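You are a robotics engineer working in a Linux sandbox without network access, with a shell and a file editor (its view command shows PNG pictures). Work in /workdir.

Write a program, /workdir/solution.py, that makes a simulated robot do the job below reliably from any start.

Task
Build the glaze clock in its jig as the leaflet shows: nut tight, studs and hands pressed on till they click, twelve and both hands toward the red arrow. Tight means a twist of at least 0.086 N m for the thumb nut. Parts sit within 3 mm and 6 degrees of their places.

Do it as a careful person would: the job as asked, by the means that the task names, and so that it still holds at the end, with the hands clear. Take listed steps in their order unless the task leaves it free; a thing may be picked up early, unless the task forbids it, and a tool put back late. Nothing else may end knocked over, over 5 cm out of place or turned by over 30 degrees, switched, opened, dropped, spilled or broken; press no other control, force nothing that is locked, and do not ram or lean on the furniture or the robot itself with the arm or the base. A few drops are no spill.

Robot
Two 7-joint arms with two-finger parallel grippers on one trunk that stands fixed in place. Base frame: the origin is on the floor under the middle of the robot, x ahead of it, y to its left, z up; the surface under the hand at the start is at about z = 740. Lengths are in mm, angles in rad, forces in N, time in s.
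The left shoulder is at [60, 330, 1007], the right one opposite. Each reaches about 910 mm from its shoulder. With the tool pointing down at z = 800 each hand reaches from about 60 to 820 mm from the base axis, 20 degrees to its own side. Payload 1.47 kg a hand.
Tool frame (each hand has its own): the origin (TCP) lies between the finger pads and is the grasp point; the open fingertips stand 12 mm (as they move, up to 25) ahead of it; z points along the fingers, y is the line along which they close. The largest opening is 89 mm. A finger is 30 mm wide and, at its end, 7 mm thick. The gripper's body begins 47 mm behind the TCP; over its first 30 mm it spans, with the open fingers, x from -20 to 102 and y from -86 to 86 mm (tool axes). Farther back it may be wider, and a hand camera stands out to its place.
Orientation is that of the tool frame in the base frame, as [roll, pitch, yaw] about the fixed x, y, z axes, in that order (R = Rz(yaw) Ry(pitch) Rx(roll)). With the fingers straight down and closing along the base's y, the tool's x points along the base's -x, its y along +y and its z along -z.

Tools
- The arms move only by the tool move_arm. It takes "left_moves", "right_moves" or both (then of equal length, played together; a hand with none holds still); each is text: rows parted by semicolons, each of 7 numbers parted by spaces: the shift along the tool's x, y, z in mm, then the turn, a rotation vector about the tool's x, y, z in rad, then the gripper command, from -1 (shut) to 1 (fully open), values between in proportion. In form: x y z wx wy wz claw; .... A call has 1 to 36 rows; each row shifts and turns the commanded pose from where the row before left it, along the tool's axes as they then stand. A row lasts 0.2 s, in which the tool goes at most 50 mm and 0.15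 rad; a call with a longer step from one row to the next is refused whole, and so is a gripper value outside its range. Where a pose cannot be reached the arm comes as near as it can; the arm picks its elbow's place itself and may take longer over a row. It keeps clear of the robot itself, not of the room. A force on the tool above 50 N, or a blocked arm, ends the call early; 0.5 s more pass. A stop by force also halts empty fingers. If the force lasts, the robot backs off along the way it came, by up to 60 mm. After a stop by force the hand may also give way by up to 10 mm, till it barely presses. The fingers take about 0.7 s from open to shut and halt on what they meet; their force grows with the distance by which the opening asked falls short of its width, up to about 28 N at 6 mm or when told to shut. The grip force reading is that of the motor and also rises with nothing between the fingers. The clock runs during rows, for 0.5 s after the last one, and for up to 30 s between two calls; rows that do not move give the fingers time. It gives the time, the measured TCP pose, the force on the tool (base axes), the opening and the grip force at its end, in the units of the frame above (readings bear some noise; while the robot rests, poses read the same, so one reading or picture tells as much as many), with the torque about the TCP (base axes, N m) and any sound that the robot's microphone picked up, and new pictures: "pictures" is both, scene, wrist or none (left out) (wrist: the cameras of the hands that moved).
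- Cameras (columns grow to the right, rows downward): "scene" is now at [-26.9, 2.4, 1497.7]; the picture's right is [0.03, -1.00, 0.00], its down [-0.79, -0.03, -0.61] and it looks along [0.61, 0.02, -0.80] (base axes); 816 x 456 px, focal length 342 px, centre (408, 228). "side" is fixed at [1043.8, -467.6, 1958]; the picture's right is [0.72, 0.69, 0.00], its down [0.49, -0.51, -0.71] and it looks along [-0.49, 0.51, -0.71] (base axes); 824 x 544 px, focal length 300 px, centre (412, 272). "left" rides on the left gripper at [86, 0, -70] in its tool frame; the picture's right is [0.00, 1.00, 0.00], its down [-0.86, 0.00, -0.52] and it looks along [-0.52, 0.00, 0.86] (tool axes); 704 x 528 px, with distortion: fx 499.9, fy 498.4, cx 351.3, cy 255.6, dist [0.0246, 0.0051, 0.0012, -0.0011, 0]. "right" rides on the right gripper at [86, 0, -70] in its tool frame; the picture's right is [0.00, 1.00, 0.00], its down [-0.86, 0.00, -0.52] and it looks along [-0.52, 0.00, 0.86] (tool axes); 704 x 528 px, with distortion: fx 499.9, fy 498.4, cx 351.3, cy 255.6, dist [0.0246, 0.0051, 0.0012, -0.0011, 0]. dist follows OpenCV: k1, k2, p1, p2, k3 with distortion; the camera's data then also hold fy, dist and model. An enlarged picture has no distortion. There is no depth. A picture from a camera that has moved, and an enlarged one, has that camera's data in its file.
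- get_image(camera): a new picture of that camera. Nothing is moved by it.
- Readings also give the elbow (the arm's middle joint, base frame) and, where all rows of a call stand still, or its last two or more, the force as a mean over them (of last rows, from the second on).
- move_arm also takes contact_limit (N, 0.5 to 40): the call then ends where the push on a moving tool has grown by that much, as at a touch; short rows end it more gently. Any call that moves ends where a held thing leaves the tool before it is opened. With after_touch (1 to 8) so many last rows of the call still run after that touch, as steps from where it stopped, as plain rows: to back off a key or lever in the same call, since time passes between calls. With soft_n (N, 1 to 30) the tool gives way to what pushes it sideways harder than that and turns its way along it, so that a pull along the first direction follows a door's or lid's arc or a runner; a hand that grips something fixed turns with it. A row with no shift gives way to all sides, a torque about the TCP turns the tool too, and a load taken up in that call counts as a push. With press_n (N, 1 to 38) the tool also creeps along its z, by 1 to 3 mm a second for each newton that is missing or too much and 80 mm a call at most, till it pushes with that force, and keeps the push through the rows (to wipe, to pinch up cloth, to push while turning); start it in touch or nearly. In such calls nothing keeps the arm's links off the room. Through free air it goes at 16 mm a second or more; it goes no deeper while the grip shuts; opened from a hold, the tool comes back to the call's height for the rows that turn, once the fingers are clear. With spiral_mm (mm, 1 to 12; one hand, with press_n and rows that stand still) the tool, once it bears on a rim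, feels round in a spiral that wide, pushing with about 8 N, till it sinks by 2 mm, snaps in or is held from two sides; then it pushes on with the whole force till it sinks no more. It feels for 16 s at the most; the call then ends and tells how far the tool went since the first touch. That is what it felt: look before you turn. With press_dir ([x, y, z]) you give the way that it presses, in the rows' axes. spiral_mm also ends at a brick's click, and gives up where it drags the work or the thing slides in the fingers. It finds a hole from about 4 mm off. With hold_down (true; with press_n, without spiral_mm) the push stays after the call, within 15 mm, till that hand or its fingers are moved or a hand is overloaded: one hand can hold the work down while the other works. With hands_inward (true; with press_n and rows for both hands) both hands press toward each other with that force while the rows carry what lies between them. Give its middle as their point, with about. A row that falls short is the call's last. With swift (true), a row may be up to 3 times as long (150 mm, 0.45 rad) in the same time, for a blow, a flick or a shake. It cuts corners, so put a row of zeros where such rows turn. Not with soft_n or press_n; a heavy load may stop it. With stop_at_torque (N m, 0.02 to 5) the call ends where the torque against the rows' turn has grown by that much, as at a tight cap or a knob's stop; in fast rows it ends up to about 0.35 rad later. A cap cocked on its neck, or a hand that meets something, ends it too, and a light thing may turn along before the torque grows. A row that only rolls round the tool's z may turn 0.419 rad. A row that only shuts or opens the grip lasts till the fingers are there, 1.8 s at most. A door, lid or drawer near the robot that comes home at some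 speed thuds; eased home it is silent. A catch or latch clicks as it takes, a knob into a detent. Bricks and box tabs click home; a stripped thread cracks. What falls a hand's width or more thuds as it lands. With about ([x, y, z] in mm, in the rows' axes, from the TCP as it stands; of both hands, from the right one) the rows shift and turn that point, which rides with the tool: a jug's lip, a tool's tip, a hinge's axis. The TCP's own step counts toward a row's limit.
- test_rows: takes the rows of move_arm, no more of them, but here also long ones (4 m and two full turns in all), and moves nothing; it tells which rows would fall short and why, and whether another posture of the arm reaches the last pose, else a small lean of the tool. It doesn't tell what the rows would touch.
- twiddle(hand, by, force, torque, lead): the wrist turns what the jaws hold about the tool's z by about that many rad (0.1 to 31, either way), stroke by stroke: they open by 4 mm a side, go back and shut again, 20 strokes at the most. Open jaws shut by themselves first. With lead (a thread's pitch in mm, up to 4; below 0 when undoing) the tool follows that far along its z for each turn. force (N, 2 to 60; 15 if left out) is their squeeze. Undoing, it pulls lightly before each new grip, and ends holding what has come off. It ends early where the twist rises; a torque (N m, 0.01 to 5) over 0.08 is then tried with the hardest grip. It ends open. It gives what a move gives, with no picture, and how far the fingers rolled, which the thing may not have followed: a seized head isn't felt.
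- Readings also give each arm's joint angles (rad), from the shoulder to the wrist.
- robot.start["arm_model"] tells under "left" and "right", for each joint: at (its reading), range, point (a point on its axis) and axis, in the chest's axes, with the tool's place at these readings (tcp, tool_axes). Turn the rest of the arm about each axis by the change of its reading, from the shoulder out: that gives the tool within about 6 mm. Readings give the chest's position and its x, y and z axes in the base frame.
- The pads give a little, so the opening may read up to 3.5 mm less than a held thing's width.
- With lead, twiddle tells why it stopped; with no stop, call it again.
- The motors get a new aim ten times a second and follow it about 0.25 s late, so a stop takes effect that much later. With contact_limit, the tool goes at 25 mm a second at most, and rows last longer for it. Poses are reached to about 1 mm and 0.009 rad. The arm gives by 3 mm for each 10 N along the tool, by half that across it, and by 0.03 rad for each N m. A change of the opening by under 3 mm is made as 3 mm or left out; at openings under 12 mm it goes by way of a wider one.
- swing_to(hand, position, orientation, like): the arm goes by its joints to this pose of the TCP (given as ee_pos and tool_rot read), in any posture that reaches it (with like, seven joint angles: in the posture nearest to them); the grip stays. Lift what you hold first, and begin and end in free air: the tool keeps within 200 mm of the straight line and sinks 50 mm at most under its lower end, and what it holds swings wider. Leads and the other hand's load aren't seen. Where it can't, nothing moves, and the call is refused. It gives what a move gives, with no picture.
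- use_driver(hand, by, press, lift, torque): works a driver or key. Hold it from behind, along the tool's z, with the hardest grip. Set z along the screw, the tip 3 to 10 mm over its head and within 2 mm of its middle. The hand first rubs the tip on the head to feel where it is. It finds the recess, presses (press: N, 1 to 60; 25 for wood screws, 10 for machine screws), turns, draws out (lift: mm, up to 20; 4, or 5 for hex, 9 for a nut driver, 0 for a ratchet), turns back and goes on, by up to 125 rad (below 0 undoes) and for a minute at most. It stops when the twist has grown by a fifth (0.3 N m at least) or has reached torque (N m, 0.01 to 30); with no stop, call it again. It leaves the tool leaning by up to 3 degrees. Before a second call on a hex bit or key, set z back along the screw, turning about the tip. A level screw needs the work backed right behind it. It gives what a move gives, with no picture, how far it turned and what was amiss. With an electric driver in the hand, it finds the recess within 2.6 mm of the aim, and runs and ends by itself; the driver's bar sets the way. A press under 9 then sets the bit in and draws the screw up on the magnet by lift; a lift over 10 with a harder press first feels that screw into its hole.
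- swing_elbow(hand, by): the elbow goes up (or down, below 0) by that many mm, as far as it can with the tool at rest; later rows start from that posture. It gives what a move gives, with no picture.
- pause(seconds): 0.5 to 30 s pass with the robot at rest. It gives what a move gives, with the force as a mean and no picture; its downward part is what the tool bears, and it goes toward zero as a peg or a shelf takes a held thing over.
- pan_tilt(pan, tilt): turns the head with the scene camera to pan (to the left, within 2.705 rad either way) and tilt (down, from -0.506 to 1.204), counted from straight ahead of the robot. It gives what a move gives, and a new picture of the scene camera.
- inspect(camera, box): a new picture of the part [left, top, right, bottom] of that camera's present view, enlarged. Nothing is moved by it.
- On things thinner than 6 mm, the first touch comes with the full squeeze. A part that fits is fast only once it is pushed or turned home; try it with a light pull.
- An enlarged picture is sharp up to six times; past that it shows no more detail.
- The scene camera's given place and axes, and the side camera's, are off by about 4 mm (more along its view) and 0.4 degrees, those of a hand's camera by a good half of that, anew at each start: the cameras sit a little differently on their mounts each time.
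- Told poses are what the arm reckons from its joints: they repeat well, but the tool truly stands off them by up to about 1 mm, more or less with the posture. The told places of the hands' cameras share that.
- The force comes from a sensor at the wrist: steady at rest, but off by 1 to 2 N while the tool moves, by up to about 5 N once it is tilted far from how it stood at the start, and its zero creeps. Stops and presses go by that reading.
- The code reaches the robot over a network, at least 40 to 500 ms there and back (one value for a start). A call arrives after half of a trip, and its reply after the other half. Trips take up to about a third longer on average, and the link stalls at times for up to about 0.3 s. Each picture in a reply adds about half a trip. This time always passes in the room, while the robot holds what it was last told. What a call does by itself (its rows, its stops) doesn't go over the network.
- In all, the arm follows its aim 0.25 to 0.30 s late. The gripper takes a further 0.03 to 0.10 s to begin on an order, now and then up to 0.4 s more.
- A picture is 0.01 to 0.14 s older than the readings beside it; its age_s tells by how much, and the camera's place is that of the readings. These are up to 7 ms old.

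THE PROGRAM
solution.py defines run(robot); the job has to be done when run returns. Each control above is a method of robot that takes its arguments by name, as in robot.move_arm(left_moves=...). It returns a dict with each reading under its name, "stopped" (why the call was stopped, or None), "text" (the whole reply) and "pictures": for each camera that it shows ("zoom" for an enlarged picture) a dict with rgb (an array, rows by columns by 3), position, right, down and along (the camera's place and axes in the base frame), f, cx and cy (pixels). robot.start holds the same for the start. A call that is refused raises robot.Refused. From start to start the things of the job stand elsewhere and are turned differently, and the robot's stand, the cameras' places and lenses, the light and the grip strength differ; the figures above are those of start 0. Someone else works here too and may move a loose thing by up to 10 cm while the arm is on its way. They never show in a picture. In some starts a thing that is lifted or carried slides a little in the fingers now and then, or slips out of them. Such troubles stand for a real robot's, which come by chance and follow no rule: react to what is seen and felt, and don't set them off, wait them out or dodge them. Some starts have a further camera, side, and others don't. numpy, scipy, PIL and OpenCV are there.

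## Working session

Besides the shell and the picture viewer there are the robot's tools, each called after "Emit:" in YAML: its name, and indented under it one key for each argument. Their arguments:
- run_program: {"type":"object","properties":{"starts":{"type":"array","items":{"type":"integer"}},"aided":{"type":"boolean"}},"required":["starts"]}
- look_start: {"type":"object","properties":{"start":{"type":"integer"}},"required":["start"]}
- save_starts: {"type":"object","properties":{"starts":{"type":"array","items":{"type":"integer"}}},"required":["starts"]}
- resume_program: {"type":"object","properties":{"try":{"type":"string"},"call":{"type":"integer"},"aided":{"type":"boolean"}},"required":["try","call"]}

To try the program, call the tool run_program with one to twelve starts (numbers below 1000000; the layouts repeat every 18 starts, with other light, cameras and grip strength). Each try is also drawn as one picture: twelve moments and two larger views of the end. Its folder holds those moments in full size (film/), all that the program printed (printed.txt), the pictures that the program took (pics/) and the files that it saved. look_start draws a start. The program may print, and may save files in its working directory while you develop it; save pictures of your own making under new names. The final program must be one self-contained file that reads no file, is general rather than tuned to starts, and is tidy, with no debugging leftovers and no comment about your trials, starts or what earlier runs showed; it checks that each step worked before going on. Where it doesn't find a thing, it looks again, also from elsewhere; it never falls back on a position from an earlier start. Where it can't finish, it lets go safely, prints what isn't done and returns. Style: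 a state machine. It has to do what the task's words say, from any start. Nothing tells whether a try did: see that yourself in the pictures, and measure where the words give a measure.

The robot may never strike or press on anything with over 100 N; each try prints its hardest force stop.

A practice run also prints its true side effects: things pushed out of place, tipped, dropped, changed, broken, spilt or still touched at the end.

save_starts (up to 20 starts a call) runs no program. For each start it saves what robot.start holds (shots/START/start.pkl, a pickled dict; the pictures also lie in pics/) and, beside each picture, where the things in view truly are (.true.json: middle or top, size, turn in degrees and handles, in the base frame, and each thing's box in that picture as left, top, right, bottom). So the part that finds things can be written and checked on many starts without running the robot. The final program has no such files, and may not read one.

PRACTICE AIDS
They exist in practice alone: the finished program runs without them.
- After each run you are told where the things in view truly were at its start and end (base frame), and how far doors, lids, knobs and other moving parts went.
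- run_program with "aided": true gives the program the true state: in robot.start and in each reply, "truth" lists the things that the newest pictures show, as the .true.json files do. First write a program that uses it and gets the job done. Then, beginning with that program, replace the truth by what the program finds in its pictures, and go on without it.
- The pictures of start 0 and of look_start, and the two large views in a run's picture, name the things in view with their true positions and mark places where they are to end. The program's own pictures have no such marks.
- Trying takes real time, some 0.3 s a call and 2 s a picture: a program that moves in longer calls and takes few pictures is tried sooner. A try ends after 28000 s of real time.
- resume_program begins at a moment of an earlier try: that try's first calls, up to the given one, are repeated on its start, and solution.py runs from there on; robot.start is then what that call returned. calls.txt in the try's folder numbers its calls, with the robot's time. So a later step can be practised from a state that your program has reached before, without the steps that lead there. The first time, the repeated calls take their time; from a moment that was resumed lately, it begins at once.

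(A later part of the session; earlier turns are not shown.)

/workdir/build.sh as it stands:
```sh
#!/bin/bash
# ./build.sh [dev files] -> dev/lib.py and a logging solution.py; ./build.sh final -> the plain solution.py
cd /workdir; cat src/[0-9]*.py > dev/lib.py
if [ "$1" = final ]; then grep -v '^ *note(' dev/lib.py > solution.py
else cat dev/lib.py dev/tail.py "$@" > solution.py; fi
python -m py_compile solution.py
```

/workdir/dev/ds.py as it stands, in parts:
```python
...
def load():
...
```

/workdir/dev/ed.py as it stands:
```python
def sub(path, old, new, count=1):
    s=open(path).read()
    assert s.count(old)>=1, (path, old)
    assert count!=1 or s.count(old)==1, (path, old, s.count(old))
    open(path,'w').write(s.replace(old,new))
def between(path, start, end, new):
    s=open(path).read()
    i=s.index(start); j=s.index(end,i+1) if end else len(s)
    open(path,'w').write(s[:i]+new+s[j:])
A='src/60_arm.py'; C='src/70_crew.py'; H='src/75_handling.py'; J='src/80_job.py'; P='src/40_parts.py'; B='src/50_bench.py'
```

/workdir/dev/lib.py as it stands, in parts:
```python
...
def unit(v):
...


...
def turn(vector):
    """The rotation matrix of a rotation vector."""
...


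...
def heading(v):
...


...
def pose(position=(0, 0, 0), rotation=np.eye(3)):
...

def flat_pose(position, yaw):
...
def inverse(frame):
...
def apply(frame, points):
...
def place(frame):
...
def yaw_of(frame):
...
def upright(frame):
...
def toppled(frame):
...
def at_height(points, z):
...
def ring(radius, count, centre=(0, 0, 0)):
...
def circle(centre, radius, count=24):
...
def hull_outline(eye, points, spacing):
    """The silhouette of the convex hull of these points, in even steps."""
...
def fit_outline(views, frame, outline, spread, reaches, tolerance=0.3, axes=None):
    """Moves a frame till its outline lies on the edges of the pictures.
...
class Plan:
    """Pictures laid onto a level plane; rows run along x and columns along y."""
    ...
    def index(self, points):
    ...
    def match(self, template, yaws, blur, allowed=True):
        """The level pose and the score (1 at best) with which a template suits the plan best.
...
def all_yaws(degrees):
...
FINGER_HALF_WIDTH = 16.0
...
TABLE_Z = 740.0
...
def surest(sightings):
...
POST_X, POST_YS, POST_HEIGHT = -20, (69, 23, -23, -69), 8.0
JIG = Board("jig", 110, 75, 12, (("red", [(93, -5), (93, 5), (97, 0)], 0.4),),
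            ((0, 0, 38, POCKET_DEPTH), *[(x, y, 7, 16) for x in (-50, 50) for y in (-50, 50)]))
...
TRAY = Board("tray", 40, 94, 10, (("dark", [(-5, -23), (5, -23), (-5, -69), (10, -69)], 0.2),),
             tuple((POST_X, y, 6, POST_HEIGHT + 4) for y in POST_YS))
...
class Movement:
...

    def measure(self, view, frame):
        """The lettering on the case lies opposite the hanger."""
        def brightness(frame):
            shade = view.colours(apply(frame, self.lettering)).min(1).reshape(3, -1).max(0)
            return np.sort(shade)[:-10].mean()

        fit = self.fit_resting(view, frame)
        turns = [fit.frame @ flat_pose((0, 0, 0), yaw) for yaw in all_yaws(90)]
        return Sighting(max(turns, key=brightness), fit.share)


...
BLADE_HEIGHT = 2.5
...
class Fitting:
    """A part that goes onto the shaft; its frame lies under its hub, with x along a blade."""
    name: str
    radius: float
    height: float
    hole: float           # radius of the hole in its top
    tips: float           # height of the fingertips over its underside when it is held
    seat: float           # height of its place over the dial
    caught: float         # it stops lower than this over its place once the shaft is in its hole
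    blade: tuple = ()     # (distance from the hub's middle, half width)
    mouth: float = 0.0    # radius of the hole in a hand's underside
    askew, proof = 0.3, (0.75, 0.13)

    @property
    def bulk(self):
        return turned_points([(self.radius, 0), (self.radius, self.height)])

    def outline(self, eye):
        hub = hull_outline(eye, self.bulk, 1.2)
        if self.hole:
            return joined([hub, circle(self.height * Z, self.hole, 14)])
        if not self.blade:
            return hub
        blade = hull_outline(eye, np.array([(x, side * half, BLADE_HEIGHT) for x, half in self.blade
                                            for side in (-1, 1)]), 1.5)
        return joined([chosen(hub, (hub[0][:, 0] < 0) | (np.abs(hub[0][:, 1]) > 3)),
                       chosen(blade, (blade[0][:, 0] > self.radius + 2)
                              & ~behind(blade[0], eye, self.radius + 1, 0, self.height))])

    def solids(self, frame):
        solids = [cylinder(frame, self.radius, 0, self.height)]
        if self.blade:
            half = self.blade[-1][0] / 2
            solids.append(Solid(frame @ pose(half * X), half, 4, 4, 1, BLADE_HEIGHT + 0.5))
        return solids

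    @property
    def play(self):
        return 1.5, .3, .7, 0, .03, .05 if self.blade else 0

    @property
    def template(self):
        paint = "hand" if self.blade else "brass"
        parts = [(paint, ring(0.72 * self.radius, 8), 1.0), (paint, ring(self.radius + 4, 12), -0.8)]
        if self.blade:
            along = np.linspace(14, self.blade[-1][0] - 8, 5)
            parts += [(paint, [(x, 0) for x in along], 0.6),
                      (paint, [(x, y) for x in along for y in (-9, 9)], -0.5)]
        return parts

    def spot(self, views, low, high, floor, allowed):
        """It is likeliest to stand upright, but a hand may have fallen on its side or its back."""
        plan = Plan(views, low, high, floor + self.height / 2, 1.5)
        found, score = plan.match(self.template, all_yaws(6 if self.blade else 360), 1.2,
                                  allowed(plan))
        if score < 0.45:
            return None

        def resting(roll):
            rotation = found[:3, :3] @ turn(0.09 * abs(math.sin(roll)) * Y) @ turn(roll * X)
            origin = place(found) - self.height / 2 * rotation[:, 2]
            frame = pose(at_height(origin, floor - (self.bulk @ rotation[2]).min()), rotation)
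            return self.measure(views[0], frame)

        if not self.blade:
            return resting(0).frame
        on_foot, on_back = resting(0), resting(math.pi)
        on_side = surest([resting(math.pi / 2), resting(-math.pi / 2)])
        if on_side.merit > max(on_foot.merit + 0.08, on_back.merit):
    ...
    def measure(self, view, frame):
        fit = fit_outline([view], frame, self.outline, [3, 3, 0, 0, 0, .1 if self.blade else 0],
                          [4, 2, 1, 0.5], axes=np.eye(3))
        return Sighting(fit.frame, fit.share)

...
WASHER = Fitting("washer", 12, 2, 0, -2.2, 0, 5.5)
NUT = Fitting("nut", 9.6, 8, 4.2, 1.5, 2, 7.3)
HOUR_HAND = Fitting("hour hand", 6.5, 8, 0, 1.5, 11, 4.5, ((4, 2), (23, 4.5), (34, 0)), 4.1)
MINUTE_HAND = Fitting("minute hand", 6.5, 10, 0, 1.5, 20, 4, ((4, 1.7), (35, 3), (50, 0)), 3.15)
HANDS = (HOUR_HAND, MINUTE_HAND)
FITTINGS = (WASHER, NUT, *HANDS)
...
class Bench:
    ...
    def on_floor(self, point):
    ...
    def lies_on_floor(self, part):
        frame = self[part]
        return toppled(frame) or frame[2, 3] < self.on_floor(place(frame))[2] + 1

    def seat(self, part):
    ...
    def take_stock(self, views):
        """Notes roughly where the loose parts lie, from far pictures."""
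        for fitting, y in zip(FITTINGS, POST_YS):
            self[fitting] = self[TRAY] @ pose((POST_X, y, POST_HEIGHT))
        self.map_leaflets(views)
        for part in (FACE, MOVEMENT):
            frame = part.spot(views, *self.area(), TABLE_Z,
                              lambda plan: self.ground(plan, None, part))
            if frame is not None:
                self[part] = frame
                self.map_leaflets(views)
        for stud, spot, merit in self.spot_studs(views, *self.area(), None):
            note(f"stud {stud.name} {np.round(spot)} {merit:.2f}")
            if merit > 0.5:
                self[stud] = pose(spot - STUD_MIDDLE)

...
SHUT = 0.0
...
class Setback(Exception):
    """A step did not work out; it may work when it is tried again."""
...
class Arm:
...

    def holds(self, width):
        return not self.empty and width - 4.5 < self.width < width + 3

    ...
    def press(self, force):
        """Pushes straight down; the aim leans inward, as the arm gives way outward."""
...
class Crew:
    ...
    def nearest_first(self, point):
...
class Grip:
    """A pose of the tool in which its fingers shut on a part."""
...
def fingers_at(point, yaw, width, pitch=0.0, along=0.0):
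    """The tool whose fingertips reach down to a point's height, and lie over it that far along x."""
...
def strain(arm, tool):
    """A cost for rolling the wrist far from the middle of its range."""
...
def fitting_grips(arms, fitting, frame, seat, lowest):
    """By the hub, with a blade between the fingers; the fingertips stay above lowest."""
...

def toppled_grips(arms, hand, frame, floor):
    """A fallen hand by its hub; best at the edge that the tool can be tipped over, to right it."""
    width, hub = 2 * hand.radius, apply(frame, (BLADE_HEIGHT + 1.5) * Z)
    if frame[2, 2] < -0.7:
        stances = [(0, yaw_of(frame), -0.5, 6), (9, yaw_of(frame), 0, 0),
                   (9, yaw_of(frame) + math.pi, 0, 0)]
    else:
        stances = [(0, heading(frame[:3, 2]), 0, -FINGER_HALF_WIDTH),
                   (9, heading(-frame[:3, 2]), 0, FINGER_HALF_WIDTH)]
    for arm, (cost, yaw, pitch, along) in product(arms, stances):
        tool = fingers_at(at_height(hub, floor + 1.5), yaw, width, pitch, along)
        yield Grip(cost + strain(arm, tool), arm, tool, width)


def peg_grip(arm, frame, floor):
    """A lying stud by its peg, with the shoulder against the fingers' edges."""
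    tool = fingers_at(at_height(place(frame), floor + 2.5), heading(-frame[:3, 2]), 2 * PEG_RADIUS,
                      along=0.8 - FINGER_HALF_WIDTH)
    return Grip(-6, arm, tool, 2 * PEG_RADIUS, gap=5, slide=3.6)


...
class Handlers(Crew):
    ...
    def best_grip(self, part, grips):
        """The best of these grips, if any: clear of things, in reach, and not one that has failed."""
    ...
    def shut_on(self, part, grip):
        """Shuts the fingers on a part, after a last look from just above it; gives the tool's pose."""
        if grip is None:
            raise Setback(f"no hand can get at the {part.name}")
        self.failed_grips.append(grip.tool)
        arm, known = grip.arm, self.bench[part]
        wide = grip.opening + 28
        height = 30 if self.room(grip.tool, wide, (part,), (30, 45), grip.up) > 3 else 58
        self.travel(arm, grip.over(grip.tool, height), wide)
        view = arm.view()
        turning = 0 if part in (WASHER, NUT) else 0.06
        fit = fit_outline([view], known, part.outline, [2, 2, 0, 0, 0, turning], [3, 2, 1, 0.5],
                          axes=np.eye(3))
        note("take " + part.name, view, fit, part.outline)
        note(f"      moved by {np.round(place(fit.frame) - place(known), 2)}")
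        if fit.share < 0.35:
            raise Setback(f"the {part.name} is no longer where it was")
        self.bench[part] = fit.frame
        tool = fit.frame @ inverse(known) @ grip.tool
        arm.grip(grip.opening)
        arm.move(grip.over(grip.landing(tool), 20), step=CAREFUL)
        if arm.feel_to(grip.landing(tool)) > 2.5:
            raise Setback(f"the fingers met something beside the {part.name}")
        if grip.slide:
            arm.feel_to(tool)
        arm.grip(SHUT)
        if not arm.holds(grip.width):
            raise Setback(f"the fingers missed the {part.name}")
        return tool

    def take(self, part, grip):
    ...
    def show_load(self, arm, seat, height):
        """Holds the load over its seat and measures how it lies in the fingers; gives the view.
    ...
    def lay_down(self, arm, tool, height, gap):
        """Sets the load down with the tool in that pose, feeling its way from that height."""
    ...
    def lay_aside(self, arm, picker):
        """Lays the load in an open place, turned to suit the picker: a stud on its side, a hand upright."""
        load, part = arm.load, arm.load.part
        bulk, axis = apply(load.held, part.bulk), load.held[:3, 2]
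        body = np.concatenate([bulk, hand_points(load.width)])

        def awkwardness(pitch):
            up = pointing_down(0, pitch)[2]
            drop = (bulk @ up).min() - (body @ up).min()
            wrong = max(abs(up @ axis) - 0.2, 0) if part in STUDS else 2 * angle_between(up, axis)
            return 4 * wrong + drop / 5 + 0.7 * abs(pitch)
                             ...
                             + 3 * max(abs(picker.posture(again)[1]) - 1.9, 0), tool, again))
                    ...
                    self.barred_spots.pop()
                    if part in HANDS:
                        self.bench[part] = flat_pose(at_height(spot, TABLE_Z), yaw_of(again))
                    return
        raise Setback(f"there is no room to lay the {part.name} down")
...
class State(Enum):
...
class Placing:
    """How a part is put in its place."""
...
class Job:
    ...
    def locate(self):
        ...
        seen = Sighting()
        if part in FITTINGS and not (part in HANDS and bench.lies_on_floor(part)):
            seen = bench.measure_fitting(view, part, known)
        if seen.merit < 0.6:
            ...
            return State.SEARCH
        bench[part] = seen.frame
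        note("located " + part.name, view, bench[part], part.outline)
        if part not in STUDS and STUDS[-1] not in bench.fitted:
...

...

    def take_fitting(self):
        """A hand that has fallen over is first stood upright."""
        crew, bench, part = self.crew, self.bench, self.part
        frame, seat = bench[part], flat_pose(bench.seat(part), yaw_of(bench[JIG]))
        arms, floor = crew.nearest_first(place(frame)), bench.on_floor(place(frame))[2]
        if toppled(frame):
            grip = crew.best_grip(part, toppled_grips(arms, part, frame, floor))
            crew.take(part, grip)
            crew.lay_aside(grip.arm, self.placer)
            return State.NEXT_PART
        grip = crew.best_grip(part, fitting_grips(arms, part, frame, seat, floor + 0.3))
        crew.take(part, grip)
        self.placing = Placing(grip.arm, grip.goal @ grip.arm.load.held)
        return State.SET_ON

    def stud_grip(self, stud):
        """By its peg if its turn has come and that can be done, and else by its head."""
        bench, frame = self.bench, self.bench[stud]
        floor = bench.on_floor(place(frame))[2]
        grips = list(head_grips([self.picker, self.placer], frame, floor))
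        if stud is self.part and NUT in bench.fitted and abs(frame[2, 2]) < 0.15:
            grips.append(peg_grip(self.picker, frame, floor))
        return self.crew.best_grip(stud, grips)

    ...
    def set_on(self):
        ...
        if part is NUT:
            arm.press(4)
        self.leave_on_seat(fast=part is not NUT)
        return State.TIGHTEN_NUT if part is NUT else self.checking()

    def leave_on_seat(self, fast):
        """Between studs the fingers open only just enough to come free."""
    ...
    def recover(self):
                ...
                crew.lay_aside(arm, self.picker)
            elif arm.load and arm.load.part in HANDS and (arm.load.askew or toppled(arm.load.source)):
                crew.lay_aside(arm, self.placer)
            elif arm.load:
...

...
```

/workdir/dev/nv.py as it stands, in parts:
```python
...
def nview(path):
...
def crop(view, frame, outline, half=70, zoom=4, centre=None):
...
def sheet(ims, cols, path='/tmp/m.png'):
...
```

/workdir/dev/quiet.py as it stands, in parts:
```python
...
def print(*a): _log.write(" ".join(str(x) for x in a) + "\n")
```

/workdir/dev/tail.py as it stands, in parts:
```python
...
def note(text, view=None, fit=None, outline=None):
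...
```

```bash
cd /workdir && cat > /tmp/e4.py <<'EOF'
import sys; sys.path.insert(0,'dev')
from ed import *
sub(P, '''    blade: tuple = ()     # (distance from the hub's middle, half width)
    mouth: float = 0.0    # radius of the hole in a hand's underside
''', '''    mouth: float = 0.0    # radius of the hole in its underside, if that is wider
    blade: tuple = ()     # (distance from the hub's middle, half width)
''')
sub(P, '''        if self.hole:
            return joined''', '''        if self.hole and unit(eye)[2] > 0.3:
            return joined''')
between(P, '''    @property
    def template(self):
        paint = "hand"''', '''    def measure(self, view, frame):
        fit = fit_outline([view], frame, self.outline, [3, 3, 0''', '''    @property
    def template(self):
        """It suits the part whichever way up that lies."""
        paint = "hand" if self.blade else "brass"
        hub = ring(0.72 * self.radius, 8)
        if self.hole:
            hub = list(product((-0.72 * self.radius, 0.72 * self.radius), (-2.5, 0, 2.5)))
        parts = [(paint, hub, 1.0), (paint, ring(self.radius + 4, 12), -0.8)]
        if self.blade:
            along = np.linspace(14, self.blade[-1][0] - 8, 5)
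            parts += [(paint, [(x, 0) for x in along], 0.6),
                      (paint, [(x, y) for x in along for y in (-9, 9)], -0.5)]
        return parts

    def turned_over(self, frame):
        return frame @ pose(self.height * Z, turn(math.pi * X))

    def spot(self, views, low, high, floor, allowed):
        """It is likeliest to stand upright, but may have fallen on its side or its back."""
        plan = Plan(views, low, high, floor + self.height / 2, 1.5)
        found, score = plan.match(self.template, all_yaws(6 if self.mouth else 360), 1.2,
                                  allowed(plan))
        if score < 0.45:
            return None

        def resting(roll):
            lean = 0.09 * abs(math.sin(roll)) if self.blade else 0.0
            rotation = found[:3, :3] @ turn(lean * Y) @ turn(roll * X)
            origin = place(found) - self.height / 2 * rotation[:, 2]
            frame = pose(at_height(origin, floor - (self.bulk @ rotation[2]).min()), rotation)
            return self.measure(views[0], frame)

        if not self.mouth:
            return resting(0).frame
        on_foot, on_back = resting(0), resting(math.pi)
        on_side = surest([resting(math.pi / 2), resting(-math.pi / 2)])
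        if on_side.merit > max(on_foot.merit + 0.08, on_back.merit):
            return on_side.frame
        return (on_back if self.shows_mouth(views[0], on_back.frame) else on_foot).frame

    def shows_mouth(self, view, frame):
        hub = fit_outline([view], frame, lambda eye: hull_outline(eye, self.bulk, 1.2),
                          [2, 2, 0, 0, 0, 0], [2, 1, 0.5])
        mouth = fit_outline([view], hub.frame, lambda eye: circle(0 * Z, self.mouth, 16),
                            [.2, .2, 0, 0, 0, 0], [0.4])
        return mouth.share > 0.3

''')
sub(P, '''        fit = fit_outline([view], frame, self.outline, [3, 3, 0, 0, 0, .1 if self.blade else 0],
                          [4, 2, 1, 0.5], axes=np.eye(3))
''', '''        turning = 0.1 if self.blade else 0.3 if abs(frame[2, 2]) < 0.7 else 0
        fit = fit_outline([view], frame, self.outline, [3, 3, 0, 0, 0, turning], [4, 2, 1, 0.5],
                          axes=np.eye(3))
''')
sub(P, '''NUT = Fitting("nut", 9.6, 8, 4.2, 1.5, 2, 7.3)''', '''NUT = Fitting("nut", 9.6, 8, 4.2, 1.5, 2, 7.3, 5.15)''')
sub(P, '''4.5, ((4, 2), (23, 4.5), (34, 0)), 4.1)''', '''4.5, 4.1, ((4, 2), (23, 4.5), (34, 0)))''')
sub(P, '''4, ((4, 1.7), (35, 3), (50, 0)), 3.15)''', '''4, 3.15, ((4, 1.7), (35, 3), (50, 0)))''')

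sub(B, '''        frame = self[part]
        return toppled(frame) or frame[2, 3] < self.on_floor(place(frame))[2] + 1
''', '''        """As against sitting level on a post or on the shaft."""
        frame = self[part]
        return frame[2, 2] < 0.99 or frame[2, 3] < self.on_floor(place(frame))[2] + 1

    def post(self, fitting):
        """Its frame as it sits on its post on the tray."""
        return self[TRAY] @ pose((POST_X, POST_YS[FITTINGS.index(fitting)], POST_HEIGHT))
''')
sub(B, '''        for fitting, y in zip(FITTINGS, POST_YS):
            self[fitting] = self[TRAY] @ pose((POST_X, y, POST_HEIGHT))
''', '''        for fitting in FITTINGS:
            self[fitting] = self.post(fitting)
''')

sub(A, '''    def holds(self, width):''', '''    def pinch(self, width):
        """Shuts lightly on a thin part on a flat top, where a squeeze would ride up over it."""
        for _ in range(6):
            self.grip(width + 4.3)
            self.press(3)
            self.grip(width - 0.2)
            if abs(self.width - width) < 0.8 and self.readings[self.side + "_grip_force"] > 2.5:
                return
        self.grip(SHUT)

    def holds(self, width):''')

between(H, 'def toppled_grips', 'def peg_grip', '''def toppled_grips(arms, fitting, frame, floor):
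    """A fallen fitting by its hub; best at the edge that the tool can be tipped over, to right it."""
    width, hub = 2 * fitting.radius, apply(frame, (BLADE_HEIGHT + 1.5) * Z)
    if frame[2, 2] > -0.7:
        stances = [(0, heading(frame[:3, 2]), 0, -FINGER_HALF_WIDTH),
                   (9, heading(-frame[:3, 2]), 0, FINGER_HALF_WIDTH)]
    else:
        yaws = yaw_of(frame) + all_yaws(360 if fitting.blade else 30)
        stances = [stance for yaw in yaws for stance in
                   ((0, yaw, -0.5, fitting.radius - 0.5), (9, yaw, 0, 0), (9, yaw + math.pi, 0, 0))]
    for arm, (cost, yaw, pitch, along) in product(arms, stances):
        tool = fingers_at(at_height(hub, floor + 1.5), yaw, width, pitch, along)
        yield Grip(cost + strain(arm, tool), arm, tool, width)


''')
sub(H, '''        arm.grip(SHUT)
        if not arm.holds(grip.width):
''', '''        if part is WASHER and self.bench.lies_on_floor(part):
            arm.pinch(grip.width)
        else:
            arm.grip(SHUT)
        if not arm.holds(grip.width):
''')
sub(H, '''                    if part in HANDS:
                        self.bench[part] = flat_pose(at_height(spot, TABLE_Z), yaw_of(again))
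''', '')
sub(H, '''        """Lays the load in an open place, turned to suit the picker: a stud on its side, a hand upright."""
''', '''        """Lays a stud on its side, or a fitting upright, in an open place that suits the picker."""
''')

sub(J, '''        if part in FITTINGS and not (part in HANDS and bench.lies_on_floor(part)):
''', '''        if part is WASHER or part in FITTINGS and not bench.lies_on_floor(part):
''')
sub(J, '''        bench[part] = seen.frame
        note("located''', '''        if part is NUT and abs(known[2, 2]) < 0.7 and known[:3, 2] @ seen.frame[:3, 2] < -0.7:
            seen.frame = NUT.turned_over(seen.frame)      # on its side, its two ends look alike
        bench[part] = seen.frame
        note("located''')
between(J, '    def take_fitting(self):', '    def stud_grip', '''    def take_fitting(self):
        """One that has fallen over is first righted; a flat washer first goes back on its post."""
        crew, bench, part = self.crew, self.bench, self.part
        frame = bench[part]
        arms, floor = crew.nearest_first(place(frame)), bench.on_floor(place(frame))[2]
        if toppled(frame):
            grip = crew.best_grip(part, toppled_grips(arms, part, frame, floor))
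            crew.take(part, grip)
            crew.lay_aside(grip.arm, self.placer)
            return State.NEXT_PART
        pinched = part is WASHER and bench.lies_on_floor(part)
        seat = bench.post(part) if pinched else flat_pose(bench.seat(part), yaw_of(bench[JIG]))
        grip = crew.best_grip(part, fitting_grips(arms, part, frame, seat, floor + 0.3))
        crew.take(part, grip)
        seat = grip.goal @ grip.arm.load.held
        if pinched:
            crew.show_load(grip.arm, seat, 20)
            crew.lay_down(grip.arm, seat @ inverse(grip.arm.load.held), 20, 12)
            return State.NEXT_PART
        self.placing = Placing(grip.arm, seat)
        return State.SET_ON

''')
sub(J, '''            arm.press(4)
''', '''            arm.press(4)
            if (arm.tool @ arm.load.held)[2, 3] < placing.seat[2, 3] + 2:
                arm.load.held, placing.retries = NUT.turned_over(arm.load.held), 0
                raise Setback("the nut slides over its thread, so it is upside down")
''')
sub(J, '''            elif arm.load and arm.load.part in HANDS and (arm.load.askew or toppled(arm.load.source)):
''', '''            elif arm.load and arm.load.part in FITTINGS and (arm.load.askew
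                                                             or toppled(arm.load.source)):
''')
EOF
python /tmp/e4.py && ./build.sh && cat > /tmp/t4.py <<'EOF'
import sys,glob; sys.path.insert(0,'/workdir/dev')
from nv import *
ims=[]
for f in sorted(glob.glob('/workdir/runs/013_*/n*located_nut.pkl')+glob.glob('/workdir/runs/031_start89/n*located_nut.pkl')):
    v,fr=nview(f)
    if fr[2,3]==758 or abs(fr[2,3]-758)<1: continue
    c=place(fr)
    new=NUT.spot([v],c[:2]-30,c[:2]+30,fr[2,3],lambda plan: True)
    print(f[14:], None if new is None else (np.round(new[2,2],2), round(NUT.measure(v,new).merit,2)))
    im=crop(v,new if new is not None else fr,NUT.outline,50,2); ims.append(im)
sheet(ims,6)
EOF
python /tmp/t4.py
```

```text
013_start36/n030_located_nut.pkl (np.float64(1.0), 0.73)
013_start37/n043_located_nut.pkl (np.float64(1.0), 0.91)
013_start38/n049_located_nut.pkl (np.float64(-1.0), 0.19)
013_start38/n056_located_nut.pkl (np.float64(0.0), 0.4)
013_start38/n058_located_nut.pkl (np.float64(1.0), 0.27)
013_start38/n060_located_nut.pkl (np.float64(0.0), 0.34)
013_start38/n062_located_nut.pkl (np.float64(1.0), 0.28)
013_start40/n031_located_nut.pkl (np.float64(1.0), 0.89)
013_start42/n037_located_nut.pkl (np.float64(1.0), 0.8)
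013_start43/n044_located_nut.pkl (np.float64(-1.0), 0.72)
031_start89/n025_located_nut.pkl (np.float64(-1.0), 0.85)
```

View /tmp/m.png

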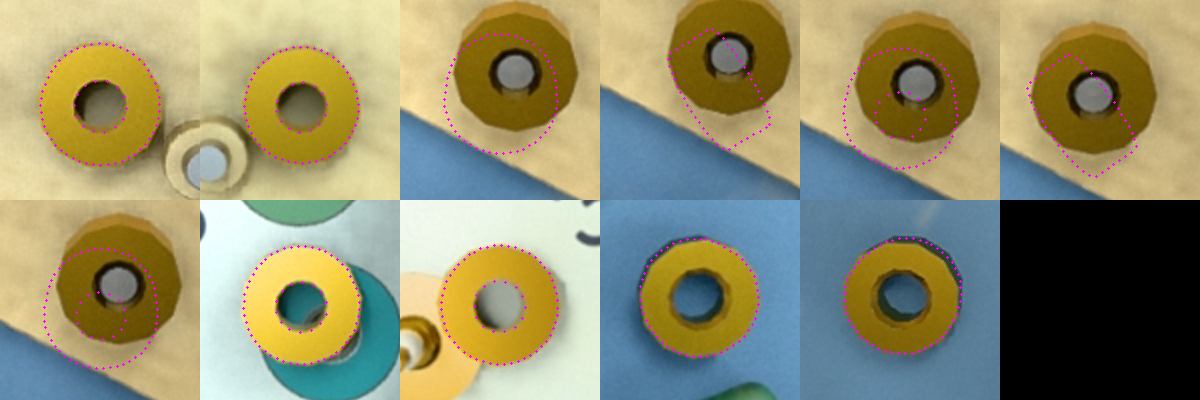

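```bash
cd /workdir && ls src dev && wc -l src/*.py && cat build.sh
```

```text
dev:
base.py
cal.py
cal2.py
colstat.py
ds.py
ed.py
ex1.py
ex2.py
ex3.py
ex4.py
fing.py
inj_a.py
inj_b.py
inject.py
kin.py
lib.py
mont.py
names.py
nv.py
quiet.py
solution_012.py
solution_016.py
solution_022.py
solution_031.py
sum.py
t_dbg.py
t_prof.py
t_stud.py
t_surv.py
tail.py
x_hands.py
x_nudge.py
x_nut.py
x_swing.py
x_torque.py
x_wash2.py
x_washer.py

src:
00_head.py
10_geometry.py
20_views.py
25_colours.py
30_calibration.py
40_parts.py
50_bench.py
60_arm.py
70_crew.py
75_handling.py
80_job.py
    17 src/00_head.py
   157 src/10_geometry.py
   231 src/20_views.py
   169 src/25_colours.py
    71 src/30_calibration.py
   446 src/40_parts.py
   216 src/50_bench.py
   349 src/60_arm.py
   204 src/70_crew.py
   348 src/75_handling.py
   566 src/80_job.py
  2774 total
#!/bin/bash
# ./build.sh [dev files] -> dev/lib.py and a logging solution.py; ./build.sh final -> the plain solution.py
cd /workdir; cat src/[0-9]*.py > dev/lib.py
if [ "$1" = final ]; then grep -v '^ *note(' dev/lib.py > solution.py
else cat dev/lib.py dev/tail.py "$@" > solution.py; fi
python -m py_compile solution.py
```

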